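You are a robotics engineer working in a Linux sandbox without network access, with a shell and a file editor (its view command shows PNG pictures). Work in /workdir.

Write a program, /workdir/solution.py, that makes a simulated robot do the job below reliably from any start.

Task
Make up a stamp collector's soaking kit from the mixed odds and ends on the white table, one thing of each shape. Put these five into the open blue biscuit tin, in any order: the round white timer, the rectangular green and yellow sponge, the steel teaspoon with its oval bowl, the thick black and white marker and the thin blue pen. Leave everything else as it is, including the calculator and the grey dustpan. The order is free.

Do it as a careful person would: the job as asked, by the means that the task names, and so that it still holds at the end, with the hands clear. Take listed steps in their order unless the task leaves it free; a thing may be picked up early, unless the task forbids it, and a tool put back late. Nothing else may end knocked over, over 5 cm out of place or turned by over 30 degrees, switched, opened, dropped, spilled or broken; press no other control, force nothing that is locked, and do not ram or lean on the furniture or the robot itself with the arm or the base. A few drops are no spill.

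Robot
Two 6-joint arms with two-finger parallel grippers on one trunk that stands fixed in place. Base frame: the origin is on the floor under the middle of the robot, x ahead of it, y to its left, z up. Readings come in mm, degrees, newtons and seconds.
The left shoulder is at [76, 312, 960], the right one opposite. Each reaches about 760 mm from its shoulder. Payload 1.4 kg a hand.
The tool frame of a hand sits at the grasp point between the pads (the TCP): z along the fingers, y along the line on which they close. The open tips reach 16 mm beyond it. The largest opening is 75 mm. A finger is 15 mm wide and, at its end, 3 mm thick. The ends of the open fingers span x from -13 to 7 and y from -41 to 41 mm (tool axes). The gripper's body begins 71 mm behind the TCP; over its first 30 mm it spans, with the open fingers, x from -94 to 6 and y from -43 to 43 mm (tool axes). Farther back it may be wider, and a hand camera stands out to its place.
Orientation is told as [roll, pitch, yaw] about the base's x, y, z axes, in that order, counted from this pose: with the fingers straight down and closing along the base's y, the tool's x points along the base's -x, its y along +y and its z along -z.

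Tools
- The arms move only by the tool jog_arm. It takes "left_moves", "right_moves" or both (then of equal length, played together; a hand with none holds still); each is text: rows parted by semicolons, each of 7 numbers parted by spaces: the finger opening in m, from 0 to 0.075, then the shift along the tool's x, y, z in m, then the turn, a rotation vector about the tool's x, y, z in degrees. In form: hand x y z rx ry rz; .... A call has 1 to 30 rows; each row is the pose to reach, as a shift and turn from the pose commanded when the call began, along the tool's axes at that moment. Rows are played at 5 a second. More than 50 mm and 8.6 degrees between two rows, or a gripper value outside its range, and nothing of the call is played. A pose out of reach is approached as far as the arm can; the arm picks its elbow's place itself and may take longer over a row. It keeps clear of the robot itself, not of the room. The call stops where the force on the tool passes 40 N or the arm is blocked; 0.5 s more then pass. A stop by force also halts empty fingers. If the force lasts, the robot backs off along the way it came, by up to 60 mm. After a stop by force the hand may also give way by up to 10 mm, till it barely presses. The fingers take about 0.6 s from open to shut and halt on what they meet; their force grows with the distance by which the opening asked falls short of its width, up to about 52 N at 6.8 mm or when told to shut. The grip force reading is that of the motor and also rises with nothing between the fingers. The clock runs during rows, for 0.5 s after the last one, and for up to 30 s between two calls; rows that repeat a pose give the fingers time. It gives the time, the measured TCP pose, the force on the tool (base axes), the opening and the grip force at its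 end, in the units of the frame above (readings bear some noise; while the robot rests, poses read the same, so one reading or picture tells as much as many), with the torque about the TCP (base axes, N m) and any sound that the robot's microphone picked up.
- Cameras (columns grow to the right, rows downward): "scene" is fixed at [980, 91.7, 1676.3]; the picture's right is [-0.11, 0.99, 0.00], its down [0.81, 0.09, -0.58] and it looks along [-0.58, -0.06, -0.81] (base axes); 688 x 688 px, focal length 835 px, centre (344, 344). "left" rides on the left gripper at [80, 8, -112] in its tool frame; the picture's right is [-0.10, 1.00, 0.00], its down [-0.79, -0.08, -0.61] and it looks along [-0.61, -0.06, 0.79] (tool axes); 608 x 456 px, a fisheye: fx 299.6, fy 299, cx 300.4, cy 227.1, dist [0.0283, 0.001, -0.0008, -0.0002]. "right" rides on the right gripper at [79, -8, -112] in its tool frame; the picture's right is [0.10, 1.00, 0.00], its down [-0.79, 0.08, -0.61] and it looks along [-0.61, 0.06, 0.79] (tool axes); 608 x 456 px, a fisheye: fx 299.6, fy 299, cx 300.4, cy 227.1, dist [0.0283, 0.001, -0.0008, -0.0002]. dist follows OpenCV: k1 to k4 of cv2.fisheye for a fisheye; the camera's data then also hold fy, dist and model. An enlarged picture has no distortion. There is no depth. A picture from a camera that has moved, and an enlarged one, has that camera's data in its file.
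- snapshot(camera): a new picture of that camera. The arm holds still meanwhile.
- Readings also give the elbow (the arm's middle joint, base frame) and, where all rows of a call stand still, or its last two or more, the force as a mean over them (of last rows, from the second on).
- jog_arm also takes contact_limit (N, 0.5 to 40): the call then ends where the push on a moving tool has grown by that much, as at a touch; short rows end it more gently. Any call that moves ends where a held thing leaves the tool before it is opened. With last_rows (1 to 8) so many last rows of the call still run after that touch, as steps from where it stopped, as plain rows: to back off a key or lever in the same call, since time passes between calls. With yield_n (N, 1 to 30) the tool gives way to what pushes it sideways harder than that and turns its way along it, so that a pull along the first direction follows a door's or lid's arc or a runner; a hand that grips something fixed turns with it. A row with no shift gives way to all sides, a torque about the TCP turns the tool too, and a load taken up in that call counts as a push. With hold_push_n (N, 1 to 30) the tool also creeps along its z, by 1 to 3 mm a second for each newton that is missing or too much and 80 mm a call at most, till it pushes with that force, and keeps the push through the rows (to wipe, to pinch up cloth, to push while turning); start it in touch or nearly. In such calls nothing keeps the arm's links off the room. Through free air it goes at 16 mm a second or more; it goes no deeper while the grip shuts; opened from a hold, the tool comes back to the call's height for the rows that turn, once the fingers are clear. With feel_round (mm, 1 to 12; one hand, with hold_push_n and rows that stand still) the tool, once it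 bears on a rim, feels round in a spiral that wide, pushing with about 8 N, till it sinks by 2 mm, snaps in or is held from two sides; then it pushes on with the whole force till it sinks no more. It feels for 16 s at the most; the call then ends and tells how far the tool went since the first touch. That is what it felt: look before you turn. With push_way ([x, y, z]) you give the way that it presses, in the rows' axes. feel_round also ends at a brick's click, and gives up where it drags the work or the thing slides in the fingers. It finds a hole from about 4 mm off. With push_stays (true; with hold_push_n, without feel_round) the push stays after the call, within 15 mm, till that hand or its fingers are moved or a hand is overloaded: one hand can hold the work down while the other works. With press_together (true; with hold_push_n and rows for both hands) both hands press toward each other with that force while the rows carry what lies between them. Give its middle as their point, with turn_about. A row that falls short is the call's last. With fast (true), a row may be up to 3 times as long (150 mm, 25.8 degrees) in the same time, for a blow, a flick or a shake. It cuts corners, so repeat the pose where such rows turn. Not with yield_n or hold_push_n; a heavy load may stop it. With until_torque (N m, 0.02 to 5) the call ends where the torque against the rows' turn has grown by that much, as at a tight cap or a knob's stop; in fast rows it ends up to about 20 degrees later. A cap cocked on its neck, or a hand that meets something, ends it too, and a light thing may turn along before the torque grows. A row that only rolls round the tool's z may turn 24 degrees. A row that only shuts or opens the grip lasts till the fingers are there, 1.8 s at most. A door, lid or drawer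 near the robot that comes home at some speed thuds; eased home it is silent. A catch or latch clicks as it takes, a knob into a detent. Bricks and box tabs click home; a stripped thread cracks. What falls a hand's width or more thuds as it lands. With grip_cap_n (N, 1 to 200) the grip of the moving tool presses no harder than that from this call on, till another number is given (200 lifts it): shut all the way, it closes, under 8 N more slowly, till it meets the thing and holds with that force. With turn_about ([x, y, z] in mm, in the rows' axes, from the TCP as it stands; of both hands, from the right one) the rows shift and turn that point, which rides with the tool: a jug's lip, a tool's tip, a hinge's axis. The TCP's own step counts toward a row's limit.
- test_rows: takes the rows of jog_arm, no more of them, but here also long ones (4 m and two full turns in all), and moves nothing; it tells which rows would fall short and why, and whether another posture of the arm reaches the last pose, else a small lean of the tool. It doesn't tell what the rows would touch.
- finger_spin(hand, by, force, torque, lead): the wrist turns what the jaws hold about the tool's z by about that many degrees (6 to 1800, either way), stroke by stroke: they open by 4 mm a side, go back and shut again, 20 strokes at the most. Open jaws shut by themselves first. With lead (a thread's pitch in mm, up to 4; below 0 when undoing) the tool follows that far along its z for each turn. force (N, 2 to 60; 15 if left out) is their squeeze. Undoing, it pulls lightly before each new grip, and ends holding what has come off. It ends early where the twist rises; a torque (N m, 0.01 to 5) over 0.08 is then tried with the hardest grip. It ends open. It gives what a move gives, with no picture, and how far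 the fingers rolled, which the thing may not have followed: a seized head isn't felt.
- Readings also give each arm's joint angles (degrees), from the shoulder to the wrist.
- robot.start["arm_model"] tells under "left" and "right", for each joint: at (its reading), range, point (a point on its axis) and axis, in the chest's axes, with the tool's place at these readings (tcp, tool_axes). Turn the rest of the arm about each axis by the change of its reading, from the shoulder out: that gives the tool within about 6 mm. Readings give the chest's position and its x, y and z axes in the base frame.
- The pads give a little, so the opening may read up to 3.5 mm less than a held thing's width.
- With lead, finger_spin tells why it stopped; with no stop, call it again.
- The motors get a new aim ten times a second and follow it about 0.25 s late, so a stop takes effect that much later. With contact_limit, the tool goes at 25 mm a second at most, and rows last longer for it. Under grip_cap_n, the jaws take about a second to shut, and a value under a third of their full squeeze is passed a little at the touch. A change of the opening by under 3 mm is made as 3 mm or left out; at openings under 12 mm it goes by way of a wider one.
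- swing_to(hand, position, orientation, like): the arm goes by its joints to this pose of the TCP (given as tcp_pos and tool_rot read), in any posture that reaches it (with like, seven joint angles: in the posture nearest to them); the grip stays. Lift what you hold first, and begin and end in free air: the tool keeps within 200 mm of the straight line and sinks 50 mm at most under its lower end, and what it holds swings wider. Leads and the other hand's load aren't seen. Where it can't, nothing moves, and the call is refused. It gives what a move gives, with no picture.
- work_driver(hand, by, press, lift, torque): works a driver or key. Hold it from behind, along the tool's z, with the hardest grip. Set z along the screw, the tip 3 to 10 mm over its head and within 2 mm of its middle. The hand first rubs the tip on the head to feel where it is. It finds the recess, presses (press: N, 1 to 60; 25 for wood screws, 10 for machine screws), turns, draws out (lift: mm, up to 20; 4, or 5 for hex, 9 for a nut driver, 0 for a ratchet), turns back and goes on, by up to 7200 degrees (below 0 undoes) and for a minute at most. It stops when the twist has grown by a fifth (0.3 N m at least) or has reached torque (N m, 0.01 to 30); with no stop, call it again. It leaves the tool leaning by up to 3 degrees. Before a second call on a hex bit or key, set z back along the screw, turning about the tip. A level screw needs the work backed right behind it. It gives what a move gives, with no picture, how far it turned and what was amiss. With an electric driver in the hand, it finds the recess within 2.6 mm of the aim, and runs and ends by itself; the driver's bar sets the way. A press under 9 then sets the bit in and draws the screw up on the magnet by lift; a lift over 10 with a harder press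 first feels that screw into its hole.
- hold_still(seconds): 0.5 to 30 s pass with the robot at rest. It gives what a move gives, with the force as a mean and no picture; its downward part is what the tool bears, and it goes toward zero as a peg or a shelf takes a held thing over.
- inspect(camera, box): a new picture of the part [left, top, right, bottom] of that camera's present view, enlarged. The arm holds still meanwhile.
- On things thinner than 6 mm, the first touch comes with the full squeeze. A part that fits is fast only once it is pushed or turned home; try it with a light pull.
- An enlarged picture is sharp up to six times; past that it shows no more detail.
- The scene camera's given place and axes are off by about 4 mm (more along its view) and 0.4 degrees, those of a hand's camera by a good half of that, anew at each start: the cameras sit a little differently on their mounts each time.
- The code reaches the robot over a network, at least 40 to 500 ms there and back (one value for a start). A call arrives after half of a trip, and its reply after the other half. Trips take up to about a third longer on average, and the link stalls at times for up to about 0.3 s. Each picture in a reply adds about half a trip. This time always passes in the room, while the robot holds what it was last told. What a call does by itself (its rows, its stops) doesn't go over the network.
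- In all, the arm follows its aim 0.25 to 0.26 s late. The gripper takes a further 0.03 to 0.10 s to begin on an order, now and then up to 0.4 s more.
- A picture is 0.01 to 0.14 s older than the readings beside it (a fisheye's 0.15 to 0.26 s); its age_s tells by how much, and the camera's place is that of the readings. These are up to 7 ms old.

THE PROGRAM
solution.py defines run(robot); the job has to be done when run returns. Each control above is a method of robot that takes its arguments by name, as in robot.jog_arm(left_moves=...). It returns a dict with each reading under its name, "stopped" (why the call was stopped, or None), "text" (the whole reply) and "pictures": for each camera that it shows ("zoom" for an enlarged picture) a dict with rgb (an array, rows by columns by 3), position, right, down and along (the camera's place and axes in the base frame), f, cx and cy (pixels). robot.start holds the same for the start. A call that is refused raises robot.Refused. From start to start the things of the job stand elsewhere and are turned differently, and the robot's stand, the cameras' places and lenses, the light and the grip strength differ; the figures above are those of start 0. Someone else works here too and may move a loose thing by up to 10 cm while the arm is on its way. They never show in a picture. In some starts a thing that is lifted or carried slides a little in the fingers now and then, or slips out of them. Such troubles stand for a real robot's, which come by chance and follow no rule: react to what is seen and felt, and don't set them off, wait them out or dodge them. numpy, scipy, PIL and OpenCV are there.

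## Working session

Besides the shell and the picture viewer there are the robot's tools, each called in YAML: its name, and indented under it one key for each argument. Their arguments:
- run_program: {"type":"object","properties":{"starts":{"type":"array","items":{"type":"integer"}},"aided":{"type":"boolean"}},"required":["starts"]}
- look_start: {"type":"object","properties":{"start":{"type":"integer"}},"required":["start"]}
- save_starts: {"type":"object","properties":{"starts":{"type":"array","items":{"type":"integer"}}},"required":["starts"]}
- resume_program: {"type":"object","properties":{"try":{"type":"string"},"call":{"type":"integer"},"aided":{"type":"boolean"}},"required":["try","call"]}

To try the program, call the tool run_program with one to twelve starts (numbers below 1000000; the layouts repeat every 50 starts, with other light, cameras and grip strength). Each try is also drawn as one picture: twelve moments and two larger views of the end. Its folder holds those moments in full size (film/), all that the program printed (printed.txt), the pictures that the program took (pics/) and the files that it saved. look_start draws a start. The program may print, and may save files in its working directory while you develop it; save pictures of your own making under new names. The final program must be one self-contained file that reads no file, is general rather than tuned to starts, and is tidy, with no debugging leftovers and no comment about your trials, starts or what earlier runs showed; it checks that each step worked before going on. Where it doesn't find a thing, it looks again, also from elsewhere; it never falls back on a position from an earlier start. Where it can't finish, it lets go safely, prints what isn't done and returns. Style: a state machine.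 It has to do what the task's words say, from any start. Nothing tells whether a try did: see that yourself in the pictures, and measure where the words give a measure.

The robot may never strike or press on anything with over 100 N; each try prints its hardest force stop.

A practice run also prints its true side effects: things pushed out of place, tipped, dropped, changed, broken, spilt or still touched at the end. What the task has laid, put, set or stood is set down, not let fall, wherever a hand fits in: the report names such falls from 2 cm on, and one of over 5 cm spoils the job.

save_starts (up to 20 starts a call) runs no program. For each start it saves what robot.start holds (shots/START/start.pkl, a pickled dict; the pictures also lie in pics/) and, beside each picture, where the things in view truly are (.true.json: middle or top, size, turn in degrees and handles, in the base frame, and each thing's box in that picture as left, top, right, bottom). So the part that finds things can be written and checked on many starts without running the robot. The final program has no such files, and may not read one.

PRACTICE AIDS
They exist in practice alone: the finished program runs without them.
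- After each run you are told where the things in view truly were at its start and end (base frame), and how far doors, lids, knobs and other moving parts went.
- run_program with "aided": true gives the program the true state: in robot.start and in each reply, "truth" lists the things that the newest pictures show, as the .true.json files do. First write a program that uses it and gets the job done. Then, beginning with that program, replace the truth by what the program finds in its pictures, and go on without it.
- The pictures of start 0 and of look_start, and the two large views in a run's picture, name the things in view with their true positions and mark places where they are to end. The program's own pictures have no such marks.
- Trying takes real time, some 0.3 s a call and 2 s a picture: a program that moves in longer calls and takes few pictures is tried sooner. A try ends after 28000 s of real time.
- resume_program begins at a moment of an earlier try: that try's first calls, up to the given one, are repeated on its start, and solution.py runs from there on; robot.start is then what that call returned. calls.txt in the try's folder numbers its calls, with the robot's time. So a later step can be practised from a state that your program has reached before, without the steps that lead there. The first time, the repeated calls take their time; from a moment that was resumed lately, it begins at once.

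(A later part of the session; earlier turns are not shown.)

```bash
cd /workdir && cat src/e_world.py && cat src/d_body.py
```

```text
# ---------------------------------------------------------------- keeping track of the table

KIT = (SPOON, PEN, SPONGE, MARKER, TIMER)
LANDMARKS = (TIN, SPONGE, TIMER, MARKER, PEN, PAN, SPOON)  # the surest first
SHAPES = (FUNNEL, *LANDMARKS)
MOUTH = TIN.parts[0].points
TIN_RADIUS, TIN_FLOOR, PAN_FLOOR = 95.0, 4.0, 3.5
MAP_CELL = 4.0

# Standard deviations of twists (three angles, three shifts).
ERROR_AT_START = {"left": (3.5, 3.5, 3, 5, 5, 5), "right": (3.5, 3.5, 3, 5, 5, 5), "scene": (0.4, 0.4, 0.4, 5, 5, 7)}
ERROR_PER_ROW = np.array([0.3, 0.3, 0.25, 1.2, 1.2, 1.2])
SIGHTING_NOISE = np.array([0.4, 0.4, 0.4, 0.6, 0.6, 0.8])
NEWLY_FOUND = np.array([1.0, 1.0, 30, 40, 40, 1.2])
SEARCH_SPREAD = np.array([1.5, 1.5, 20, 20, 20, 1.5])
JUST_LAID = np.array([3.0, 3.0, 8, 8, 8, 2.5])
ON_A_HEAP = np.array([5.0, 5.0, 20, 20, 20, 6.0])
CERTAIN = 0.8  # a match that needs no closer look

# A picture with the told pose of what carries its camera, the camera's pose on that, and the camera's way to take one.
Shot = namedtuple("Shot", "camera view told mount take")


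def square(at, reach):
    """The corners of an area around a pose."""
    return at[:2, 3] + [[-reach], [reach]]


def spin_range(shape, middle=0.0, reach=180.0):
    """The turns about z at which a shape is looked for."""
    if not shape.period:
        return [middle]
    reach = min(reach, shape.period / 2)
    return middle + np.arange(-np.floor(reach / 6), np.floor(reach / 6) + 1) * 6


class World:
    """A Kalman filter over the things' poses and the errors of the arms' readings and of the scene camera.

    An arm's error is a twist of its hand, in axes that turn with the arm.
    """

    def __init__(self):
        self.at = {}
        self.form = {thing: thing for thing in SHAPES}  # the way up that each thing lies
        self.touched = set()                            # the things that may have tipped over or fallen
        self.error = {camera: np.zeros(6) for camera in ERROR_AT_START}
        self.slot = {key: slice(6 * i, 6 * i + 6) for i, key in enumerate((*SHAPES, *self.error))}
        self.covariance = np.zeros((6 * len(self.slot),) * 2)
        for camera, spread in ERROR_AT_START.items():
            self.loosen(camera, spread)
        self.map_size = np.ceil((WORK_AREA[1] - WORK_AREA[0]) / MAP_CELL).astype(int)
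        self.bare = np.zeros(self.map_size, bool)

    def loosen(self, key, spread):
        self.covariance[self.slot[key], self.slot[key]] += np.diag(np.square(spread))

    def put(self, thing, at, spread):
        self.at[thing] = at
        self.covariance[self.slot[thing], :] = self.covariance[:, self.slot[thing]] = 0.0
        self.loosen(thing, spread)

    def in_tin(self, point):
        return TIN in self.at and np.linalg.norm(point[:2] - self.at[TIN][:2, 3]) < TIN_RADIUS

    def packed(self, thing):
        return thing in KIT and thing in self.at and self.in_tin(self.at[thing][:3, 3])

    def contents(self):
        return [thing for thing in KIT if self.packed(thing)]

    def floor(self, point):
        """The height of what a thing of the kit would lie on at a point."""
        if self.in_tin(point):
            return TABLE + TIN_FLOOR
        if PAN in self.at:
            x, y, _ = apply(inverse(self.at[PAN]), point[None])[0]
            if -153 < x < 62 and abs(y) < 122:
                return TABLE + PAN_FLOOR * ramp(x, -153, -125)
        return TABLE

    # -- readings and true poses

    @staticmethod
    def error_axes(camera, told):
        if camera == "scene":
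            return np.eye(6)
        return np.kron(np.eye(2), turn("z", bearing(camera, apply(told, WRIST)[..., 0, :])))

    def corrected(self, camera, told):
        """The true pose of a hand or of the scene camera."""
        return nudged(told, self.error_axes(camera, told) @ self.error[camera])

    def as_read(self, side, tool):
        """The reading at which a hand truly has a pose."""
        told = tool
        for _ in range(2):
            told = nudged(tool, -self.error_axes(side, told) @ self.error[side])
        return told

    def slack(self, side, tool):
        return slack(side, self.as_read(side, tool))

    # -- the filter

    def sensitivity(self, shot, thing):
        """How the state moves the pose at which a thing appears in a shot."""
        carried = np.eye(6)
        carried[3:, :3] = np.radians(np.cross(np.eye(3), self.at[thing][:3, 3] - shot.told[:3, 3]).T)
        rows = np.zeros((6, len(self.covariance)))
        rows[:, self.slot[thing]] = np.eye(6)
        rows[:, self.slot[shot.camera]] = -carried @ self.error_axes(shot.camera, shot.told)
        return rows

    def absorb(self, shot, thing, sighting, gate=np.inf):
        """Updates the state by a sighting, unless it is too unlikely."""
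        q, rows = np.linalg.qr(sighting.rows)
        surprise = q.T @ sighting.gaps - rows @ twist_between(sighting.pose, self.at[thing])
        model = rows @ self.sensitivity(shot, thing)
        expected = model @ self.covariance @ model.T + rows * SIGHTING_NOISE ** 2 @ rows.T + np.eye(len(rows))
        if surprise @ np.linalg.solve(expected, surprise) > gate:
            return False
        gain = np.linalg.solve(expected, model @ self.covariance).T
        step = gain @ surprise
        self.covariance -= gain @ expected @ gain.T
        for key in self.at:
            self.at[key] = nudged(self.at[key], step[self.slot[key]])
        for key in self.error:
            self.error[key] += step[self.slot[key]]
        return True

    def relocate(self, shot, thing, form, sighting):
        """Starts afresh with a thing that is new or has been moved; what is in the tin goes with the tin."""
        position = sighting.pose[:3, 3]
        if thing is TIN and TIN in self.at:
            shift = (position - self.at[TIN][:3, 3]) * [1, 1, 0]
            for content in self.contents():
                self.put(content, shifted(self.at[content], shift), JUST_LAID)
        if thing in KIT and self.in_tin(position):
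            self.put(thing, sighting.pose, ON_A_HEAP)
        else:
            height = self.floor(position) if thing in KIT else TABLE
            self.put(thing, flat_pose(*position[:2], height, yaw_of(sighting.pose)), NEWLY_FOUND)
        self.form[thing] = form
        self.absorb(shot, thing, sighting)

    # -- finding things in a shot

    def view_of(self, shot):
        return shot.view.seen_from(self.corrected(shot.camera, shot.told) @ shot.mount)

    def guesses(self, shot, view, thing):
        """Likely apparent poses of a known thing, each with the spread that is left about it."""
        at, form, model = self.at[thing], self.form[thing], self.sensitivity(shot, thing)
        doubt = model @ self.covariance @ model.T + np.diag(SIGHTING_NOISE ** 2)
        ray = at[:3, 3] - view.eye
        level = np.c_[np.zeros((3, 2)), [0, 0, 1], np.eye(3, 2) * [[1], [1], [0]], np.r_[-ray[:2] / ray[2], 0]]
        level = level if form.period else level[:2]
        expected = level @ doubt @ level.T
        gain = np.linalg.solve(expected + 2 * np.eye(len(level)), level @ doubt).T
        spread = 2 * np.sqrt(np.diag(doubt))
        yield at, spread
        reach = 3 * np.sqrt(np.diag(expected)[:2, None].T) + 8
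        for found in candidates(view, form, at[:2, 3] + [[-1], [1]] * reach, at[2, 3],
                                spin_range(form, yaw_of(at), 1.5 * spread[2]))[:2]:
            offset = np.r_[found[:2, 3] - at[:2, 3], wrapped(yaw_of(found) - yaw_of(at))]
            yield nudged(at, gain @ offset[:len(level)]), spread

    def track(self, shot, thing, may_have_moved):
        """Looks for a thing near where it should be, and tells whether it is there."""
        view, at, form = self.view_of(shot), self.at[thing], self.form[thing]
        distance = np.linalg.norm(at[:3, 3] - view.eye)
        if self.packed(thing):
            view.open *= view.cover(apply(self.at[TIN], MOUTH), 1)
        for other in {TIN, TIMER, SPONGE} & set(self.at) - {thing}:
            nested = TIN in (thing, other) and (self.packed(thing) or self.packed(other))
            if not nested and np.linalg.norm(self.at[other][:3, 3] - view.eye) < distance:
                view.block(self.form[other].points(self.at[other]), 2)
        border = np.vstack([outline.points for outline in outlines(form, at, view.eye, 6.0)])
        if view.read(view.open, view.project(border)[None]).mean() < 0.25 or view.pixel_size(at[:3, 3]) > 2.2:
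            return False
        best = max((fit(view, form, *guess) for guess in self.guesses(shot, view, thing)), key=lambda s: s.merit)
        if best.beats(0.8 * form.sure) and self.absorb(shot, thing, best, gate=35.0):
            return True
        if not best.beats(max(form.sure, 0.65)):
            return False
        self.loosen(shot.camera, ERROR_AT_START[shot.camera])  # it may be the camera that has moved
        if may_have_moved:
            self.relocate(shot, thing, form, best)
        return may_have_moved

    def hunches(self, shot, thing, forms, area, inside, margin):
        """The likeliest forms and sightings of a thing all over an area, inside the tin or outside it."""
        view = self.view_of(shot)
        if inside:
            view.open *= view.cover(apply(self.at[TIN], MOUTH), 1)
        for other, at in self.at.items():
            nested = (other is TIN and inside) or (thing is TIN and self.packed(other))
            see_into = other is PAN and thing is not SPOON  # the pan's bright edges look like a spoon's handle
            if other is not thing and not nested and not see_into:
                for part in self.form[other].parts:
                    view.block(apply(at, part.points), 1)
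        found, spread = [], ON_A_HEAP if inside else SEARCH_SPREAD
        for form in forms:
            for at in candidates(view, form, area, TABLE + inside * TIN_FLOOR, spin_range(form))[:6]:
                if thing in KIT:
                    at = shifted(at, (self.floor(at[:3, 3]) - at[2, 3]) * UP)
                sighting = fit(view, form, fit(view, form, at, spread).pose, spread)
                where = sighting.pose[:3, 3]
                in_place = thing not in KIT or self.in_tin(where) == inside
                clear = view.pixel_size(where) < 2.0 and view.shows(form.parts[0].points, sighting.pose) > 0.3
                if in_place and clear and sighting.beats(form.sure + margin):
                    found.append((form, sighting))
        return sorted(found, key=lambda item: 0.7 * item[0].sure - item[1].merit)

    def search(self, shot, thing, area, inside):
        """Looks for a thing inside or outside the tin, enlarging what is doubtful. Tells whether it was found."""
        unlikely = self.packed(thing) and not inside if thing in KIT else thing in self.at
        margin = 0.15 * unlikely
        forms = (thing, *OTHER_FORMS.get(thing, ())) if thing in self.touched else (thing,)
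        for form, sighting in self.hunches(shot, thing, forms, area, inside, margin - 0.17)[:3]:
            source = shot
            if thing in KIT and sighting.match < CERTAIN + margin:
                source = shot.take(self.view_of(shot).box_around(form.points(sighting.pose)), shot.view.white)
                closer = self.hunches(source, thing, (form,), square(sighting.pose, 25), inside, margin)
                sighting = closer[0][1] if closer else None
            if sighting and sighting.beats(form.sure + margin):
                self.relocate(source, thing, form, sighting)
                return True
        return False

    def observe(self, shot, on_table=(), in_tin=()):
        """Updates the known things by a shot and searches it for the named ones. Gives those that it shows."""
        named = (*on_table, *in_tin)
        seen = {thing for thing in LANDMARKS if thing in self.at and self.track(shot, thing, thing in named)}
        for thing in SHAPES:
            searches = []
            if thing in on_table and (thing not in seen or self.packed(thing)):
                if thing in self.at and not self.packed(thing):
                    searches.append((square(self.at[thing], 110), False))
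                searches.append((WORK_AREA, False))
            if thing in in_tin and thing not in seen and TIN in self.at:
                searches.append((square(self.at[TIN], TIN_RADIUS), True))
            if any(self.search(shot, thing, area, inside) for area, inside in searches):
                seen.add(thing)
        if len(seen) >= 2 and TIN in self.at:
            self.note_bare_table(self.view_of(shot))
        return seen

    def take_away(self, thing):
        """Forgets where a thing lay. The gap that it made in the bare table closes."""
        cells = np.round((self.form[thing].points(self.at.pop(thing))[:, :2] - WORK_AREA[0]) / MAP_CELL)
        bare = self.bare.astype(np.uint8)
        footprint = cv2.fillConvexPoly(np.zeros_like(bare), cv2.convexHull(cells[:, ::-1].astype(np.int32)), 1)
        self.bare |= (cv2.dilate(footprint, disc(5)) & cv2.morphologyEx(bare, cv2.MORPH_CLOSE, disc(8))) > 0

    def note_bare_table(self, view):
        spots = WORK_AREA[0] + MAP_CELL * grid(*map(range, self.map_size))
        points = np.c_[spots, np.full(len(spots), TABLE)].reshape(*self.map_size, 3)
        near = np.linalg.norm(points - view.eye, axis=2) < min(2.0 * view.picture["f"], 2.5 * (view.eye[2] - TABLE))
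        light = near & (view.read(view.cues["table"][0] * view.open, view.project(points)) > 0.7)
        _, patches = cv2.connectedComponents(cv2.erode(light.astype(np.uint8), np.ones((3, 3))))
        beside_tin = np.linalg.norm(points[..., :2] - self.at[TIN][:2, 3], axis=2) < TIN_RADIUS + 50
        table = np.isin(patches, patches[beside_tin & (patches > 0)])
        self.bare |= cv2.dilate(table.astype(np.uint8), np.ones((3, 3))) > 0


def take_picture(robot, camera, box=None):
    if box:
        return robot.inspect(camera=camera, box=box)["pictures"]["zoom"]
    return robot.snapshot(camera=camera)["pictures"][camera]


class SceneCamera:
    def __init__(self, robot, world):
        self.robot, self.world = robot, world

    def shot(self, box=None, white=None, picture=None):
        view = View(picture or take_picture(self.robot, "scene", box), white)
        return Shot("scene", view, view.camera, np.eye(4), self.shot)

    def look(self, on_table=(), in_tin=(), picture=None):
        return self.world.observe(self.shot(picture=picture), on_table, in_tin)


# ---------------------------------------------------------------- the hand's form, in tool axes

# Cuts through a finger from its tip to its root: z, the x of its slanted edge, its thickness.
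FINGER = np.array([(15.6, -5.3, 2.9), (4, -16.2, 4.9), (-12, -26.8, 7.9), (-25, -35.2, 13.5),
                   (-35, -41.3, 17.6), (-45, -62, 21.9), (-55, -96, 25), (-68, -96, 25)])
FINGER_BACK = 6.1
FULL_OPENING = 75.0
PAD = np.array([0.0, 0.0, 8.0])
WRIST = np.array([[-44.0, 0.0, -166.5]])
MOTOR = grid((-72, -16), (-30, 30), (-190, -84))


def finger_edge(gap, side, slanted, outer):
    """One of the four long edges of a finger, from its tip to its root."""
    z, edge, thickness = FINGER.T
    return np.c_[np.where(slanted, edge, FINGER_BACK), side * (gap / 2 + outer * thickness), z]


def finger_edges(gap, side):
    return np.array([finger_edge(gap, side, slanted, outer) for slanted in (0, 1) for outer in (0, 1)])


def fingertips(gap):
    return np.vstack([finger_edges(gap, side)[:, 0] for side in (-1, 1)])


def hand_bodies(gap):
    """The convex parts of a hand that its own camera sees."""
    pieces = [finger_edges(gap, side)[:, i:i + 2].reshape(-1, 3) for side in (-1, 1) for i in range(len(FINGER) - 1)]
    cuts = np.linspace(-1, 1, 6) * max(gap / 2 + 25, 45)
    return pieces + [grid((-96, 7), cuts[i:i + 2], (-84, -63)) for i in range(5)] + [MOTOR]


def hand_points(gap):
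    """Points on the edges by which a hand could touch something."""
    fingers = [wire(edge, 6.0) for side in (-1, 1) for edge in finger_edges(gap, side)]
    rims = [wire(np.array([(-94, -43, z), (7, -43, z), (7, 43, z), (-94, 43, z), (-94, -43, z)]), 9.0) for z in (-62, -84)]
    stalk = grid(range(-16, 75, 9), (-14, 14), (-113,))
    camera = grid((70, 80, 90, 101), (-23, 0, 23), (-135, -120, -104))
    return np.vstack(fingers + rims + [stalk, camera, MOTOR, lathe((70, 0))[::4] + WRIST])


def finger_offset(view, gap):
    """How far the fingers lie from where a view in tool axes expects them."""
    points, normals = [], []
    for side in (-1, 1):
        corners = np.vstack([finger_edge(gap, side, 0, 1)[6::-1], finger_edge(gap, side, 0, 0)[:1],
                             finger_edge(gap, side, 1, 0)[:5]])
        steps = np.repeat(np.diff(corners, axis=0), 4, axis=0)
        points.append(np.repeat(corners[:-1], 4, axis=0) + steps * (np.arange(len(steps))[:, None] % 4 + 0.5) / 4)
        normals.append(side * unit(np.cross(points[-1] - view.eye, steps)))
    points, normals, offset = np.vstack(points), np.vstack(normals), np.zeros(3)
    for reach in (7.0, 6.0, 4.0, 3.0, 2.0, 1.5):
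        gaps, strength, seen = edges(view, Outline(Part(None, "finger", 1.0), points + offset, normals), reach)
        weights = ramp(strength, 0.3, 0.6) * seen / (1 + (3 * gaps / reach) ** 2)
        offset += np.linalg.solve(normals.T * weights @ normals + 0.06 * np.eye(3), normals.T * weights @ gaps - 0.06 * offset)
    return offset


# ---------------------------------------------------------------- the arms' reach

SHOULDERS = {"left": np.array([60.0, 300.0, 960.0]), "right": np.array([60.0, -300.0, 960.0])}
SHOULDER_OFFSET, UPPER_ARM, FOREARM, WRIST_LINK = 20.0, 264.0, 252.0, 73.7


def bearing(side, point):
    return np.degrees(np.arctan2(point[..., 1] - SHOULDERS[side][1], point[..., 0] - SHOULDERS[side][0]))


def posture(side, tool):
    """The wrist's bearing, distance and height from the shoulder, then the hand's tilt, side lean and roll."""
    wrist = apply(tool, WRIST)[..., 0, :]
    azimuth, offset = bearing(side, wrist), wrist - SHOULDERS[side]
    angles = Rotation.from_matrix(turn("z", -azimuth) @ tool[..., :3, :3] @ FINGERS_DOWN).as_euler("YXZ", degrees=True)
    place = np.stack([azimuth, np.hypot(offset[..., 0], offset[..., 1]), offset[..., 2]], -1)
    return np.concatenate([place, angles * [-1, 1, 1]], -1)


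def tool_in(side, postures):
    azimuth, distance, height = np.moveaxis(postures[..., :3], -1, 0)
    around = turn("z", azimuth)
    rotation = around @ turn("YXZ", postures[..., 3:] * [-1, 1, 1]) @ FINGERS_DOWN
    wrist = SHOULDERS[side] + distance[..., None] * around[..., 0] + height[..., None] * UP
    return pose(rotation, wrist - rotation @ WRIST[0])


def slack(side, tool):
    """Roughly how many mm a pose lies inside the arm's reach and joint ranges."""
    _, distance, height, tilt, lean, roll = np.moveaxis(posture(side, tool), -1, 0)
    out = distance - SHOULDER_OFFSET - WRIST_LINK * np.sin(np.radians(tilt))
    up = height + WRIST_LINK * np.cos(np.radians(tilt))
    span = np.hypot(out, up)
    bend = np.arccos(np.clip((FOREARM ** 2 + span ** 2 - UPPER_ARM ** 2) / (2 * FOREARM * span), -1, 1))
    wrist_angle = 76 + np.degrees(np.arctan2(up, out) - bend) - tilt
    return np.min([UPPER_ARM + FOREARM - 4 - span, out - 150,
                   3 * (87 - wrist_angle), 3 * (80 - abs(lean)), 3 * (116 - abs(roll))], axis=0)
```

```bash
cd /workdir && cat src/a_geom.py src/b_shapes.py src/c_vision.py; cat debug.py; cat brief.sh
```

```text
"""Puts the timer, sponge, teaspoon, marker and pen into the biscuit tin.

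Lengths are in mm and angles in degrees, unless a name says otherwise. A pose is a 4 x 4 matrix.
"""
from collections import Counter, namedtuple
from copy import copy
from dataclasses import dataclass, replace
from enum import Enum, auto

import cv2
import numpy as np
from scipy.spatial.transform import Rotation

TABLE = 750.0
UP = np.array([0.0, 0.0, 1.0])
FINGERS_DOWN = np.diag([-1.0, 1.0, -1.0])
WORK_AREA = np.array([[230.0, -570.0], [820.0, 440.0]])


# ---------------------------------------------------------------- geometry

def unit(v):
    return v / np.maximum(np.linalg.norm(v, axis=-1, keepdims=True), 1e-9)


def pose(rotation, position):
    """One pose, or a stack of them."""
    out = np.zeros(np.broadcast_shapes(np.shape(rotation)[:-2], np.shape(position)[:-1]) + (4, 4))
    out[..., :3, :3], out[..., :3, 3], out[..., 3, 3] = rotation, position, 1.0
    return out


def turn(axes, angles):
    return Rotation.from_euler(axes, angles, degrees=True).as_matrix()


def flat_pose(x, y, z, yaw):
    return pose(turn("z", yaw), np.stack(np.broadcast_arrays(x, y, z), -1))


def inverse(p):
    back = np.swapaxes(p[..., :3, :3], -1, -2)
    return pose(back, -(back @ p[..., :3, 3:])[..., 0])


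def yaw_of(p):
    return np.degrees(np.arctan2(p[..., 1, 0], p[..., 0, 0]))


def apply(p, points):
    return points @ np.swapaxes(p[..., :3, :3], -1, -2) + p[..., None, :3, 3]


def shifted(p, shift):
    return pose(p[..., :3, :3], p[..., :3, 3] + shift)


def nudged(p, twist):
    """The pose turned about its own origin (twist[:3]) and shifted (twist[3:]), in base axes."""
    rotation = Rotation.from_rotvec(twist[..., :3], degrees=True).as_matrix()
    return pose(rotation @ p[..., :3, :3], p[..., :3, 3] + twist[..., 3:])


def twist_between(a, b):
    return np.r_[Rotation.from_matrix(b[:3, :3] @ a[:3, :3].T).as_rotvec(degrees=True), b[:3, 3] - a[:3, 3]]


def separation(a, b):
    """How far two poses lie apart in plan view, and by what angle they differ."""
    twist = twist_between(a, b)
    return np.linalg.norm(twist[3:5]), np.linalg.norm(twist[:3])


def grid(*axes):
    return np.stack(np.meshgrid(*axes, indexing="ij"), -1).reshape(-1, len(axes)).astype(float)


def wire(corners, spacing):
    """Points along a chain of corners."""
    run = np.r_[0, np.cumsum(np.linalg.norm(np.diff(corners, axis=0), axis=1))]
    along = np.linspace(0, run[-1], int(run[-1] / spacing) + 2)
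    return np.stack([np.interp(along, run, column) for column in np.transpose(corners)], 1)


def wrapped(angle, period=360.0):
    return (angle + period / 2) % period - period / 2


def ramp(value, low, high):
    return np.clip((value - low) / (high - low), 0.0, 1.0)


# ---------------------------------------------------------------- what the things look like

Part = namedtuple("Part", "points cue weight")


def lathe(*rings, stretch=1.0, at=0.0):
    """Rings (radius, height) about z."""
    a = np.linspace(0, 2 * np.pi, 60, endpoint=False)
    return np.vstack([np.c_[at + stretch * r * np.cos(a), r * np.sin(a), np.full_like(a, z)] for r, z in rings])


def rod(height, *rings):
    """Rings (place along x, radius) about a level axis."""
    a = np.linspace(0, 2 * np.pi, 20, endpoint=False)
    return np.vstack([np.c_[np.full_like(a, x), r * np.cos(a), height + r * np.sin(a)] for x, r in rings])


def slab(length, width, corner, bottom, top):
    rings = lathe((corner, bottom), (corner, top))
    return rings + np.sign(rings + 1e-9) * [length / 2 - corner, width / 2 - corner, 0]


def mirrored(*corners):
    return np.array([(x, side * y, z) for x, y, z in corners for side in (-1.0, 1.0)])


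@dataclass(frozen=True, eq=False)
class Shape:
    """Convex coloured parts about the middle of the footprint, x along the length."""
    name: str
    parts: tuple
    size: tuple
    period: float  # the turn about z after which it looks the same; 0 for round things
    sure: float    # the least match that counts as having seen it

    def points(self, at):
        return apply(at, np.vstack([part.points for part in self.parts]))

    def moved(self, by):
        return replace(self, parts=tuple(part._replace(points=apply(by, part.points)) for part in self.parts))

    def tipped(self, axis, angle, period, weights, sure):
        """The same thing lying another way up."""
        tip = pose(turn(axis, angle), np.zeros(3))
        low, high = self.points(tip).min(0), self.points(tip).max(0)
        parts = self.moved(shifted(tip, -np.r_[(low[:2] + high[:2]) / 2, low[2]])).parts
        parts = tuple(part._replace(weight=weight) for part, weight in zip(parts, weights))
        return Shape(self.name, parts, tuple(np.round(high - low).astype(int)), period, sure)


TIN = Shape("biscuit tin", (
    Part(lathe((96.9, 83.7)), "mouth", 1.0),
    Part(lathe((97.4, 0.8), (97, 82.7)), "blue", 1.0)), (196, 196, 85), 0, 0.45)
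TIMER = Shape("timer", (
    Part(lathe((31, 35.2), (31, 46), (30.6, 52), (28.5, 56), (20, 61)), "light", 1.0),
    Part(lathe((30.7, 0), (30.7, 33)), "grey", 0.25)), (62, 62, 61), 0, 0.7)
SPONGE = Shape("sponge", (
    Part(slab(93.5, 63, 7, 24.6, 30.5), "green", 1.0),
    Part(slab(93.5, 63.5, 7, 1, 24), "yellow", 0.3)), (92, 62, 31), 180, 0.5)
MARKER = Shape("marker", (
    Part(rod(8.5, (19, 8.8), (64, 8.8), (67.3, 7.5)), "dark", 1.0),
    Part(rod(8.5, (-59, 8), (19, 8)), "light", 0.7),
    Part(rod(8.5, (-67.2, 7.6), (-59, 8.2)), "dark", 0.5)), (135, 18, 18), 360, 0.6)
PEN = Shape("pen", (
    Part(rod(5, (-61.8, 3.5), (-58, 4.8), (19.4, 4.8)), "blue", 1.0),
    Part(rod(5, (19.4, 4.5), (52.7, 4.5)), "dark", 0.7)), (142, 10, 10), 360, 0.55)
SPOON = Shape("teaspoon", (
    Part(lathe((14.1, 10.5), (7, 2), stretch=1.62, at=46), "steel", 1.0),
    Part(mirrored((-70, 1.5, 2), (-67, 3.9, 2), (-58, 4.3, 3.3), (21, 1.6, 11.5)), "steel", 1.0)), (140, 29, 14), 360, 0.58)
PAN = Shape("dustpan", (
    Part(mirrored((-152.6, 121.5, 1), (10, 120, 45), (61.3, 122, 45), (60.3, 122, 0)), "tray", 1.0),
    Part(mirrored((64, 10.7, 36), (64, 10.7, 50), (182, 10.7, 44), (182, 10.7, 57)), "tray", 0.3)), (380, 245, 64), 360, 0.42)
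FUNNEL = Shape("jar with funnel", (
    Part(lathe((43, 141), (38, 112)), "teal", 1.0),), (124, 124, 145), 0, 0.35)

SPONGE_ON_EDGE = SPONGE.tipped("x", 90, 360, (0.5, 1.0), 0.55)
SPONGE_UPSIDE_DOWN = SPONGE.tipped("x", 180, 180, (0.3, 1.0), 0.55)
TIMER_ON_SIDE = TIMER.tipped("y", 90, 360, (1.0, 0.6), 0.8)
OTHER_FORMS = {SPONGE: (SPONGE_ON_EDGE, SPONGE_UPSIDE_DOWN), TIMER: (TIMER_ON_SIDE,)}


# ---------------------------------------------------------------- seeing

SHADED_CUES = ("light", "grey", "mouth", "finger")  # parts that may be lighter or darker than what is behind them


def disc(radius):
    """A round mask for growing and shrinking regions."""
    span = np.arange(-int(radius), int(radius) + 1)
    return (np.hypot(span[:, None], span) <= int(radius) + 0.5).astype(np.uint8)


class View:
    """A picture, the pose of its camera, and maps of how well each pixel suits each colour cue."""

    def __init__(self, picture, white=None):
        self.picture = picture
        u, _, vt = np.linalg.svd(np.c_[picture["right"], picture["down"], picture["along"]])
        self.camera = pose(u @ vt, picture["position"])
        rgb = cv2.GaussianBlur(picture["rgb"].astype(np.float32), (0, 0), 0.7)
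        level = rgb.sum(2)
        self.open = cv2.erode((cv2.blur(level, (5, 5)) > 24).astype(np.float32), np.ones((5, 5)))
        self.white = np.median(rgb[level > np.percentile(level, 65)], axis=0) if white is None else white
        self.rgb = rgb / self.white
        self.cues = self.colour_cues()

    @property
    def eye(self):
        return self.camera[:3, 3]

    def seen_from(self, camera):
        """The same picture for another camera pose, with a mask of its own."""
        other = copy(self)
        other.camera, other.open = camera, self.open.copy()
        return other

    def colour_cues(self):
        """For each cue, the maps that tell the inside of a part from what lies around it."""
        red, green, blue = cv2.split(np.log((self.rgb + 0.06) / 1.06))
        light = (red + green + blue) / 3
        plain = ramp(np.maximum(abs(blue - green), abs(red - green)), 0.4, 0.2)
        pixel = self.pixel_size(np.r_[self.eye[:2], TABLE])
        contrast = cv2.morphologyEx(light, cv2.MORPH_GRADIENT, disc(1))
        busy = cv2.morphologyEx(ramp(contrast, 0.11, 0.24), cv2.MORPH_CLOSE, disc(np.clip(3.5 / pixel, 1, 15)))
        steel = cv2.erode(busy, disc(1))
        blueness = ramp(np.minimum(blue - green, (blue - red) / 2), 0.1, 0.36)
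        tray = 2 * ramp(light, -0.1, -0.7)
        inside = {
            "blue": blueness,
            "green": ramp(green - np.maximum(red, blue), 0.05, 0.3),
            "yellow": ramp(np.minimum(red, green) - blue, 0.15, 0.55),
            "teal": ramp(np.minimum(green, blue) - red, 0.15, 0.45) * ramp(blue - green, 0.35, 0.22),
            "dark": ramp(light, -0.75, -1.25) * plain,
            "tray": tray * plain * ramp(light, -2.4, -2.0),
            "steel": steel,
            "light": ramp(light, -0.6, -0.3) * plain,
            "grey": ramp(light, -0.25, -0.5) * plain,
            "mouth": 1 - blueness,
            "finger": ramp(light, -0.7, -1.2),
            "table": ramp(light, -0.42, -0.3) * plain * (1 - busy),
        }
        outside = {**inside, **dict.fromkeys(SHADED_CUES, red), "dark": light, "tray": tray,
                   "steel": np.maximum(steel, 1 - ramp(light, -0.85, -0.65) * plain)}
        return {cue: (inside[cue], outside[cue]) for cue in inside}

    def pixel_size(self, point):
        return np.linalg.norm(point - self.eye) / self.picture["f"]

    def project(self, points):
        p = self.picture
        q = (points - self.eye) @ self.camera[:3, :3]
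        if p.get("model") == "fisheye":
            radius = np.hypot(q[..., 0], q[..., 1]) + 1e-9
            angle = np.minimum(np.arctan2(radius, q[..., 2]), 1.6)
            scale = angle * (1 + sum(k * angle ** (2 * i + 2) for i, k in enumerate(p["dist"]))) / radius
        else:
            scale = 1 / np.maximum(q[..., 2], 1e-3)
        return np.stack([p["cx"] - 0.5 + p["f"] * scale * q[..., 0],
                         p["cy"] - 0.5 + p.get("fy", p["f"]) * scale * q[..., 1]], -1).astype(np.float32)

    def box_around(self, points):
        """A square of the picture that shows points with a margin."""
        pixels, size = self.project(points), np.array(self.open.shape[::-1])
        side = np.clip(1.5 * np.ptp(pixels, axis=0).max(), size.max() / 5, size.min())
        corner = np.clip((pixels.min(0) + pixels.max(0) - side) / 2, 0, size - side)
        return [int(value) for value in (*corner, *(corner + side))]

    def cover(self, points, margin):
        """The pixels that a convex body takes up."""
        hull = cv2.convexHull(np.clip(self.project(points), -5000, 5000).astype(np.int32))
        mask = cv2.fillConvexPoly(np.zeros_like(self.open), hull, 1.0)
        return cv2.polylines(mask, [hull], True, 1.0, 2 * margin)

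    def shows(self, points, at):
        """The share of a thing's points that nothing masks."""
        return self.read(self.open, self.project(apply(at, points))[None]).mean()

    def block(self, points, margin=3):
        self.open *= 1 - self.cover(points, margin)

    @staticmethod
    def read(image, pixels):
        return cv2.remap(image, pixels, None, cv2.INTER_LINEAR)


Outline = namedtuple("Outline", "part points normals")


class Sighting(namedtuple("Sighting", "pose rows gaps match shown")):
    """A fitted pose, its linearised edge gaps, how well its outline matches and how much of that is in view."""

    @property
    def merit(self):
        return self.match * min(self.shown, 0.7)

    def beats(self, level):
        """Whether the match passes a level, which rises when little of the outline is in view."""
        return self.shown > 0.22 and self.match > level + max(0.5 - self.shown, 0.0)


def edge_strength(cue, own, other, inner, outer):
    """How much the step from the inner to the outer samples of a cue's two maps looks like a part's border."""
    if cue in SHADED_CUES:
        step = abs(other[inner] - other[outer])
        return own[inner] * step / (step + 0.08)
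    if cue == "dark":
        return own[inner] * ramp(other[outer] - other[inner], 0.05, 0.4)
    return np.clip(own[inner] - other[outer], 0, 1)


def outlines(shape, at, eye, spacing):
    """Points on the visible border of each part, with outward normals square to the line of sight."""
    clouds = [apply(at, part.points) for part in shape.parts]
    ahead = unit(np.vstack(clouds).mean(0) - eye)
    across = unit(np.cross(ahead, [0.31, 0.83, 0.47]))
    axes = np.c_[across, np.cross(ahead, across), ahead]
    depth = np.linalg.norm(clouds[0].mean(0) - eye)

    def flatten(points):
        q = (points - eye) @ axes
        return (depth * q[:, :2] / np.maximum(q[:, 2:], 1.0)).astype(np.float32)

    order = np.argsort([np.linalg.norm(cloud.mean(0) - eye) for cloud in clouds])
    found, nearer = [], []
    for i in order:
        flat = flatten(clouds[i])
        loop = cv2.convexHull(flat, returnPoints=False).ravel()
        corners = clouds[i][np.r_[loop, loop[0]]]
        run = np.r_[0, np.cumsum(np.linalg.norm(np.diff(flat[np.r_[loop, loop[0]]], axis=0), axis=1))]
        count = int(np.clip(run[-1] / spacing, 8, 300 / spacing))
        along = (np.arange(count) + 0.5) * run[-1] / count
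        points = np.stack([np.interp(along, run, corners[:, k]) for k in range(3)], 1)
        side = np.searchsorted(run, along) - 1
        normals = unit(np.cross(corners[side + 1] - corners[side], points - eye))
        normals *= np.sign(np.sum(normals * (points - clouds[i].mean(0))))
        keep = np.ones(count, bool)
        for hull in nearer:
            keep &= [cv2.pointPolygonTest(hull, tuple(p), True) < 0 for p in flatten(points - 1.5 * normals).tolist()]
        nearer.append(flat[loop])
        if keep.sum() >= 3:
            part = shape.parts[i]._replace(weight=shape.parts[i].weight * min(2 * keep.mean(), 1.0))
            found.append(Outline(part, points[keep], normals[keep]))
    return found


def candidates(view, shape, area, base, yaws):
    """The level poses on a surface at height base whose outline suits the picture, the best first."""
    cell = max(2.0, shape.size[1] / 45)
    pad = int(1.3 * shape.size[0] / 2 / cell + shape.size[2] / cell) + 6
    height = base + shape.parts[0].points[:, 2].mean()
    tiles = np.ceil((area[1] - area[0]) / np.clip(4000 * cell / shape.size[2], 130, 400)).astype(int)
    extent = (area[1] - area[0]) / tiles
    nx, ny = np.ceil(extent / cell).astype(int)
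    found = []
    for corner in area[0] + grid(range(tiles[0]), range(tiles[1])) * extent:
        middle = corner + extent / 2
        spots = corner + cell * grid(range(-pad, nx + pad), range(-pad, ny + pad))
        pixels = view.project(np.c_[spots, np.full(len(spots), height)]).reshape(nx + 2 * pad, ny + 2 * pad, 2)
        seen = view.read(view.open, pixels) > 0.99
        if not seen.any():
            continue
        maps = {part.cue: [np.where(seen, view.read(image, pixels), np.nan) for image in view.cues[part.cue]]
                for part in shape.parts}

        def windows(points):
            spot = view.eye[:2] + (points[:, :2] - view.eye[:2]) * (view.eye[2] - height) / (view.eye[2] - points[:, 2:])
            cells = np.clip(np.round((spot - middle) / cell).astype(int) + pad, 0, 2 * pad)
            return [np.s_[i:i + nx, j:j + ny] for i, j in cells]

        best, best_yaw = np.zeros((nx, ny), np.float32), np.zeros((nx, ny))
        for yaw in yaws:
            score, weights = np.zeros((nx, ny), np.float32), 0.0
            for part, points, normals in outlines(shape, flat_pose(*middle, base, yaw), view.eye, 9.0):
                inset = min(2.5 * cell, 0.35 * np.ptp(part.points[:, 1]))
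                total = np.zeros((nx, ny), np.float32)
                for i, o in zip(windows(points - inset * normals), windows(points + 2.2 * cell * normals)):
                    total += np.fmax(edge_strength(part.cue, *maps[part.cue], i, o), 0)
                score += part.weight * np.sqrt(total / len(points))
                weights += part.weight
            score /= weights
            best_yaw[score > best] = yaw
            best = np.maximum(best, score)
        peaks = np.argwhere((best == cv2.dilate(best, np.ones((11, 11)))) & (best > 0.35))
        found += [(best[i, j], flat_pose(*(corner + cell * np.array([i, j])), base, best_yaw[i, j])) for i, j in peaks]
    return [at for _, at in sorted(found, key=lambda item: -item[0])]


def edges(view, outline, reach):
    """For each outline point: how far outward the border lies, how clear it is, and whether it is in view."""
    part, points, normals = outline
    step = max(0.5 * view.pixel_size(points.mean(0)), 0.35)
    half = int(np.ceil(reach / step)) + 5
    offsets = step * np.arange(-half, half + 1)
    pixels = view.project(points[:, None] + offsets[:, None] * normals[:, None])
    own, other, rgb, seen = (view.read(image, pixels) for image in (*view.cues[part.cue], view.rgb, view.open))
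    strength = edge_strength(part.cue, own, other, np.s_[:, :-6], np.s_[:, 6:])
    strength *= np.minimum(seen[:, :-6], seen[:, 6:]) > 0.99
    slope = np.linalg.norm(rgb[:, 4:-2] - rgb[:, 2:-4], axis=2)
    offsets = offsets[3:-3]
    peak = np.argmax(strength * np.exp(-0.3 * (offsets / reach) ** 2), 1)
    slope *= abs(offsets - offsets[peak, None]) < 4.5 * step
    crest = np.maximum(slope - 0.7 * slope.max(1, keepdims=True), 0) + 1e-12
    return (crest @ offsets / crest.sum(1), strength[np.arange(len(points)), peak],
            seen[:, half - 3:half + 4].min(1) > 0.99)


def fit(view, shape, guess, spread):
    """Moves a pose until the shape's outline lies on the picture's edges; spread is the prior of its twist."""
    at = guess
    pixel = view.pixel_size(guess[:3, 3])
    noise = max(0.6 * pixel, 0.5)
    for reach in (16.0, 12.0)[:int(shape.size[1] // 90)] + (9.0, 7.0, 5.0, 4.0, 3.0, 2.5, 2.5):
        rows, gaps, match, weights, shown = [], [], 0.0, 1e-9, []
        for outline in outlines(shape, at, view.eye, 3.0):
            part, points, normals = outline
            gap, strength, seen = edges(view, outline, max(min(reach, 0.6 * np.ptp(part.points[:, 1])), 1.5 * pixel))
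            trust = ramp(strength, 0.2, 0.55) * seen
            root = np.sqrt(part.weight * trust / (1 + (gap / max(reach / 2.5, noise)) ** 2))
            rows.append(root[:, None] * np.c_[np.radians(np.cross(points - at[:3, 3], normals)), normals])
            gaps.append(root * gap)
            match += part.weight * np.sqrt(np.sum(trust * ramp(abs(gap), 2 * noise + 1, noise + 0.5)) * seen.mean() / len(gap))
            weights += part.weight * seen.mean()
            shown += list(seen)
        if not rows:
            return Sighting(at, np.zeros((0, 6)), np.zeros(0), 0.0, 0.0)
        rows, gaps = np.vstack(rows) / (2.5 * noise), np.concatenate(gaps) / (2.5 * noise)
        prior = np.diag(1 / np.square(spread))
        move = np.linalg.solve(rows.T @ rows + prior, rows.T @ gaps + prior @ twist_between(at, guess))
        at = nudged(at, move)
    return Sighting(at, rows, gaps - rows @ move, (match / weights) ** 2, float(np.mean(shown)))




# ================= development wrapper (not part of the final program)
import time as _time, traceback as _tb, pickle as _pk
np.set_printoptions(suppress=True, linewidth=200, precision=1)
_out = None; _job = None; _truth = {}; _n = [0]; _shots = []
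def _log(*a): print(*a, file=_out, flush=True)
_NAMES={'biscuit tin':TIN,'kitchen timer':TIMER,'sponge':SPONGE,'marker pen':MARKER,'pen':PEN,'teaspoon':SPOON}
class _Robot:
    def __init__(s, r): s.r = r; s.start = r.start; s.Refused = r.Refused
    def __getattr__(s, name):
        def call(**kw):
            rep = getattr(s.r, name)(**kw); _n[0] += 1
            for t in rep.get('truth') or []:
                if t['name'] in _NAMES and 'centre' in t: _truth[_NAMES[t['name']]] = t
            s.last = rep
            if rep.get('stopped'): _log('   STOP', rep['stopped'], '|', rep['text'][:400].replace('\n',' '))
            elif 'sound' in rep.get('text','') or 'heard' in rep.get('text',''): _log('   SOUND', [l for l in rep['text'].split('\n') if 'sound' in l or 'heard' in l])
            return rep
        return call
def _wrap(cls, name, after=None, before=None):
    f = getattr(cls, name)
    def g(self, *a, **k):
        m = before(self, *a, **k) if before else None
        r = f(self, *a, **k)
        if after: after(self, r, m, *a, **k)
        return r
    setattr(cls, name, g)
for _s in State:
    if _s is not State.DONE:
        _wrap(Job, _s.name.lower(), before=lambda j, _s=_s: _log(f'[{_n[0]}] {_s.name} {j.thing.name if j.thing else ""}'))
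def _desc(side, tool): return 'xyz %s post %s slack %.0f' % (tool[:3,3].round(), posture(side, tool)[3:].round(), _job.world.slack(side, tool))
_wrap(Job, 'choose', after=lambda j, r, m: _log('   grip', j.thing.name, j.chosen_grip.side, 'cost %.1f' % j.chosen_grip.cost, j.goals[0].name, _desc(j.arm.side, j.chosen_grip.tool), 'bank %.0f open %.0f' % (np.degrees(np.arcsin(j.chosen_grip.tool[2,1])), j.chosen_grip.opening)) if r is State.APPROACH else None)
def _after_carry(j, r, m):
    if r is State.SET_DOWN:
        c=j.world.at[TIN][:3,3]; q=apply(inverse(flat_pose(*c[:2],754,bearing('right',c))),j.place.at[None,:3,3])[0]
        _log('   place cost %.1f fall %.0f' % (j.place.cost, j.place.fall), q.round() if j.goals[0] is Goal.TIN else j.goals[0].name, _desc(j.arm.side, j.place.tool))
_wrap(Job, 'carry', after=_after_carry)
_steps = []
def _after_lower(a, r, m, goal, over):
    d = twist_between(goal, a.tool)
    _log('   lower', ' '.join(_steps), '-> left %.1f' % r, 'lat(tool)', goal[:3,:3].T @ np.r_[d[3:5],0], 'rot', goal[:3,:3].T @ d[:3], 'F', a.robot.last.get(a.side+'_force'))
_wrap(Arm, 'lower', after=_after_lower, before=lambda a, *r: _steps.clear())
_wrap(Arm, 'glide', before=lambda a, tool, *r: a.tool[2,3], after=lambda a, r, m, tool, *x: _steps.append('%.0f/%.0f' % (m - a.tool[2,3], m - tool[2,3])))
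_wrap(Arm, 'set_fingers', after=lambda a, r, m, o, **k: _log('   fingers', o, '->', a.gap, 'force', a.robot.last.get(a.side+'_finger_force'), 'moved', twist_between(m, a.tool)[3:]), before=lambda a, *r, **k: a.tool)
_fits = []
_fit0 = fit
def fit(view, shape, guess, spread):
    s = _fit0(view, shape, guess, spread); _fits.append((shape, s.match, s.shown)); return s
def _after_load(a, r, m, view):
    _log('   held', twist_between(m, a.held), 'match %.2f shown %.2f' % max((f[1:] for f in _fits), key=lambda f: f[0]*min(f[1],.7)), 'n', len(_fits), 'gap', a.gap)
_wrap(Arm, 'find_load', before=lambda a, v: (_fits.clear(), a.held.copy())[1], after=_after_load)
def _before_obs(w, shot, wanted=(), inside=()):
    _fits.clear()
    arm = _job.arms.get(shot.camera) if _job else None
    _shots.append(dict(camera=shot.camera, picture=shot.view.picture, told=shot.told, mount=shot.mount, open=shot.view.open > .5, wanted=[s.name for s in wanted], inside=[s.name for s in inside],
        at={k.name: v.copy() for k, v in w.at.items()}, error={k: v.copy() for k, v in w.error.items()}, cov=w.covariance.copy(), bare=w.bare.copy(),
        form={k.name: ((k,) + OTHER_FORMS.get(k, ())).index(v) for k, v in w.form.items()}, touched=[k.name for k in w.touched], load=arm.load.name if arm and arm.load else None, held=arm.held if arm else None, gap=arm.gap if arm else None, truth={k.name: v for k, v in _truth.items()}))
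def _after_obs(w, seen, m, shot, wanted=(), inside=()):
    best = {}
    for s, mt, sh in _fits: best[s] = max(best.get(s, (0, 0)), (mt, sh), key=lambda f: f[0]*min(f[1],.7))
    _log('   look#%d' % (len(_shots)-1), shot.camera, ' '.join(('+' if s in [w.form[x] for x in seen] else '-') + s.name[:4] + ('' if s in SHAPES else '*') + '%.2f/%.1f' % b for s, b in best.items()), 'err', w.error[shot.camera], 'TRUE tin %s' % _truth[TIN]['centre'] if TIN in _truth else '')
    v = w.view_of(shot); im = v.picture['rgb'].copy(); im[v.open < .5] //= 2
    arm = _job.arms.get(shot.camera)
    todo = [(w.form[s], at, (0,255,0) if s in seen else (255,0,0)) for s, at in w.at.items()] + ([(arm.load, arm.tool @ arm.held, (255,255,0))] if arm and arm.load else [])
    for s, at, col in todo:
        for o in outlines(s, at, v.eye, 3.0):
            for x, y in np.clip(v.project(o.points), -9, 2000): cv2.circle(im, (int(round(x)), int(round(y))), 0, col, -1)
    cv2.putText(im, str(len(_shots)-1), (4, 20), 0, .7, (255,255,0), 2)
    cv2.imwrite('look%03d.jpg' % (len(_shots)-1), im[..., ::-1], [1, 92])
_wrap(World, 'relocate', before=lambda w, shot, shape, form, g: _log('   reloc', shape.name + ('' if form is shape else ' FORM%s' % (form.size,)), g.pose[:3,3].round(), 'was', w.at[shape][:3,3].round() if shape in w.at else None, '%.2f/%.1f' % (g.match, g.shown), 'zoom' if 'model' not in shot.view.picture and shot.view.picture['f'] != _job.robot.start['pictures']['scene']['f'] else ''))
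_wrap(World, 'observe', before=_before_obs, after=_after_obs)
_print = print
def run(robot):
    global _out, _job, print
    _out = open('out.txt', 'w'); _truth.clear(); _shots.clear(); _n[0] = 0; t0 = _time.process_time()
    def print(*a, **k):
        _print(*a, **k)
        if 'file' not in k: _print('!!', *a, file=_out, flush=True)
    _job = None
    try:
        _job = Job(_Robot(robot)); _job.run()
    except Exception:
        print(_tb.format_exc()[-1200:])
    _log('cpu %.0f s, calls %d' % (_time.process_time() - t0, _n[0]))
    _pk.dump(_shots, open('shots.pkl', 'wb'))
#!/bin/bash
# brief.sh run [from-pattern] : compact log
grep -v "fingers [1-9]" /workdir/runs/$1/out.txt | sed 's/ err \[.*//; s/ lat(tool).*F / F /; s/  */ /g' | cut -c1-170
```

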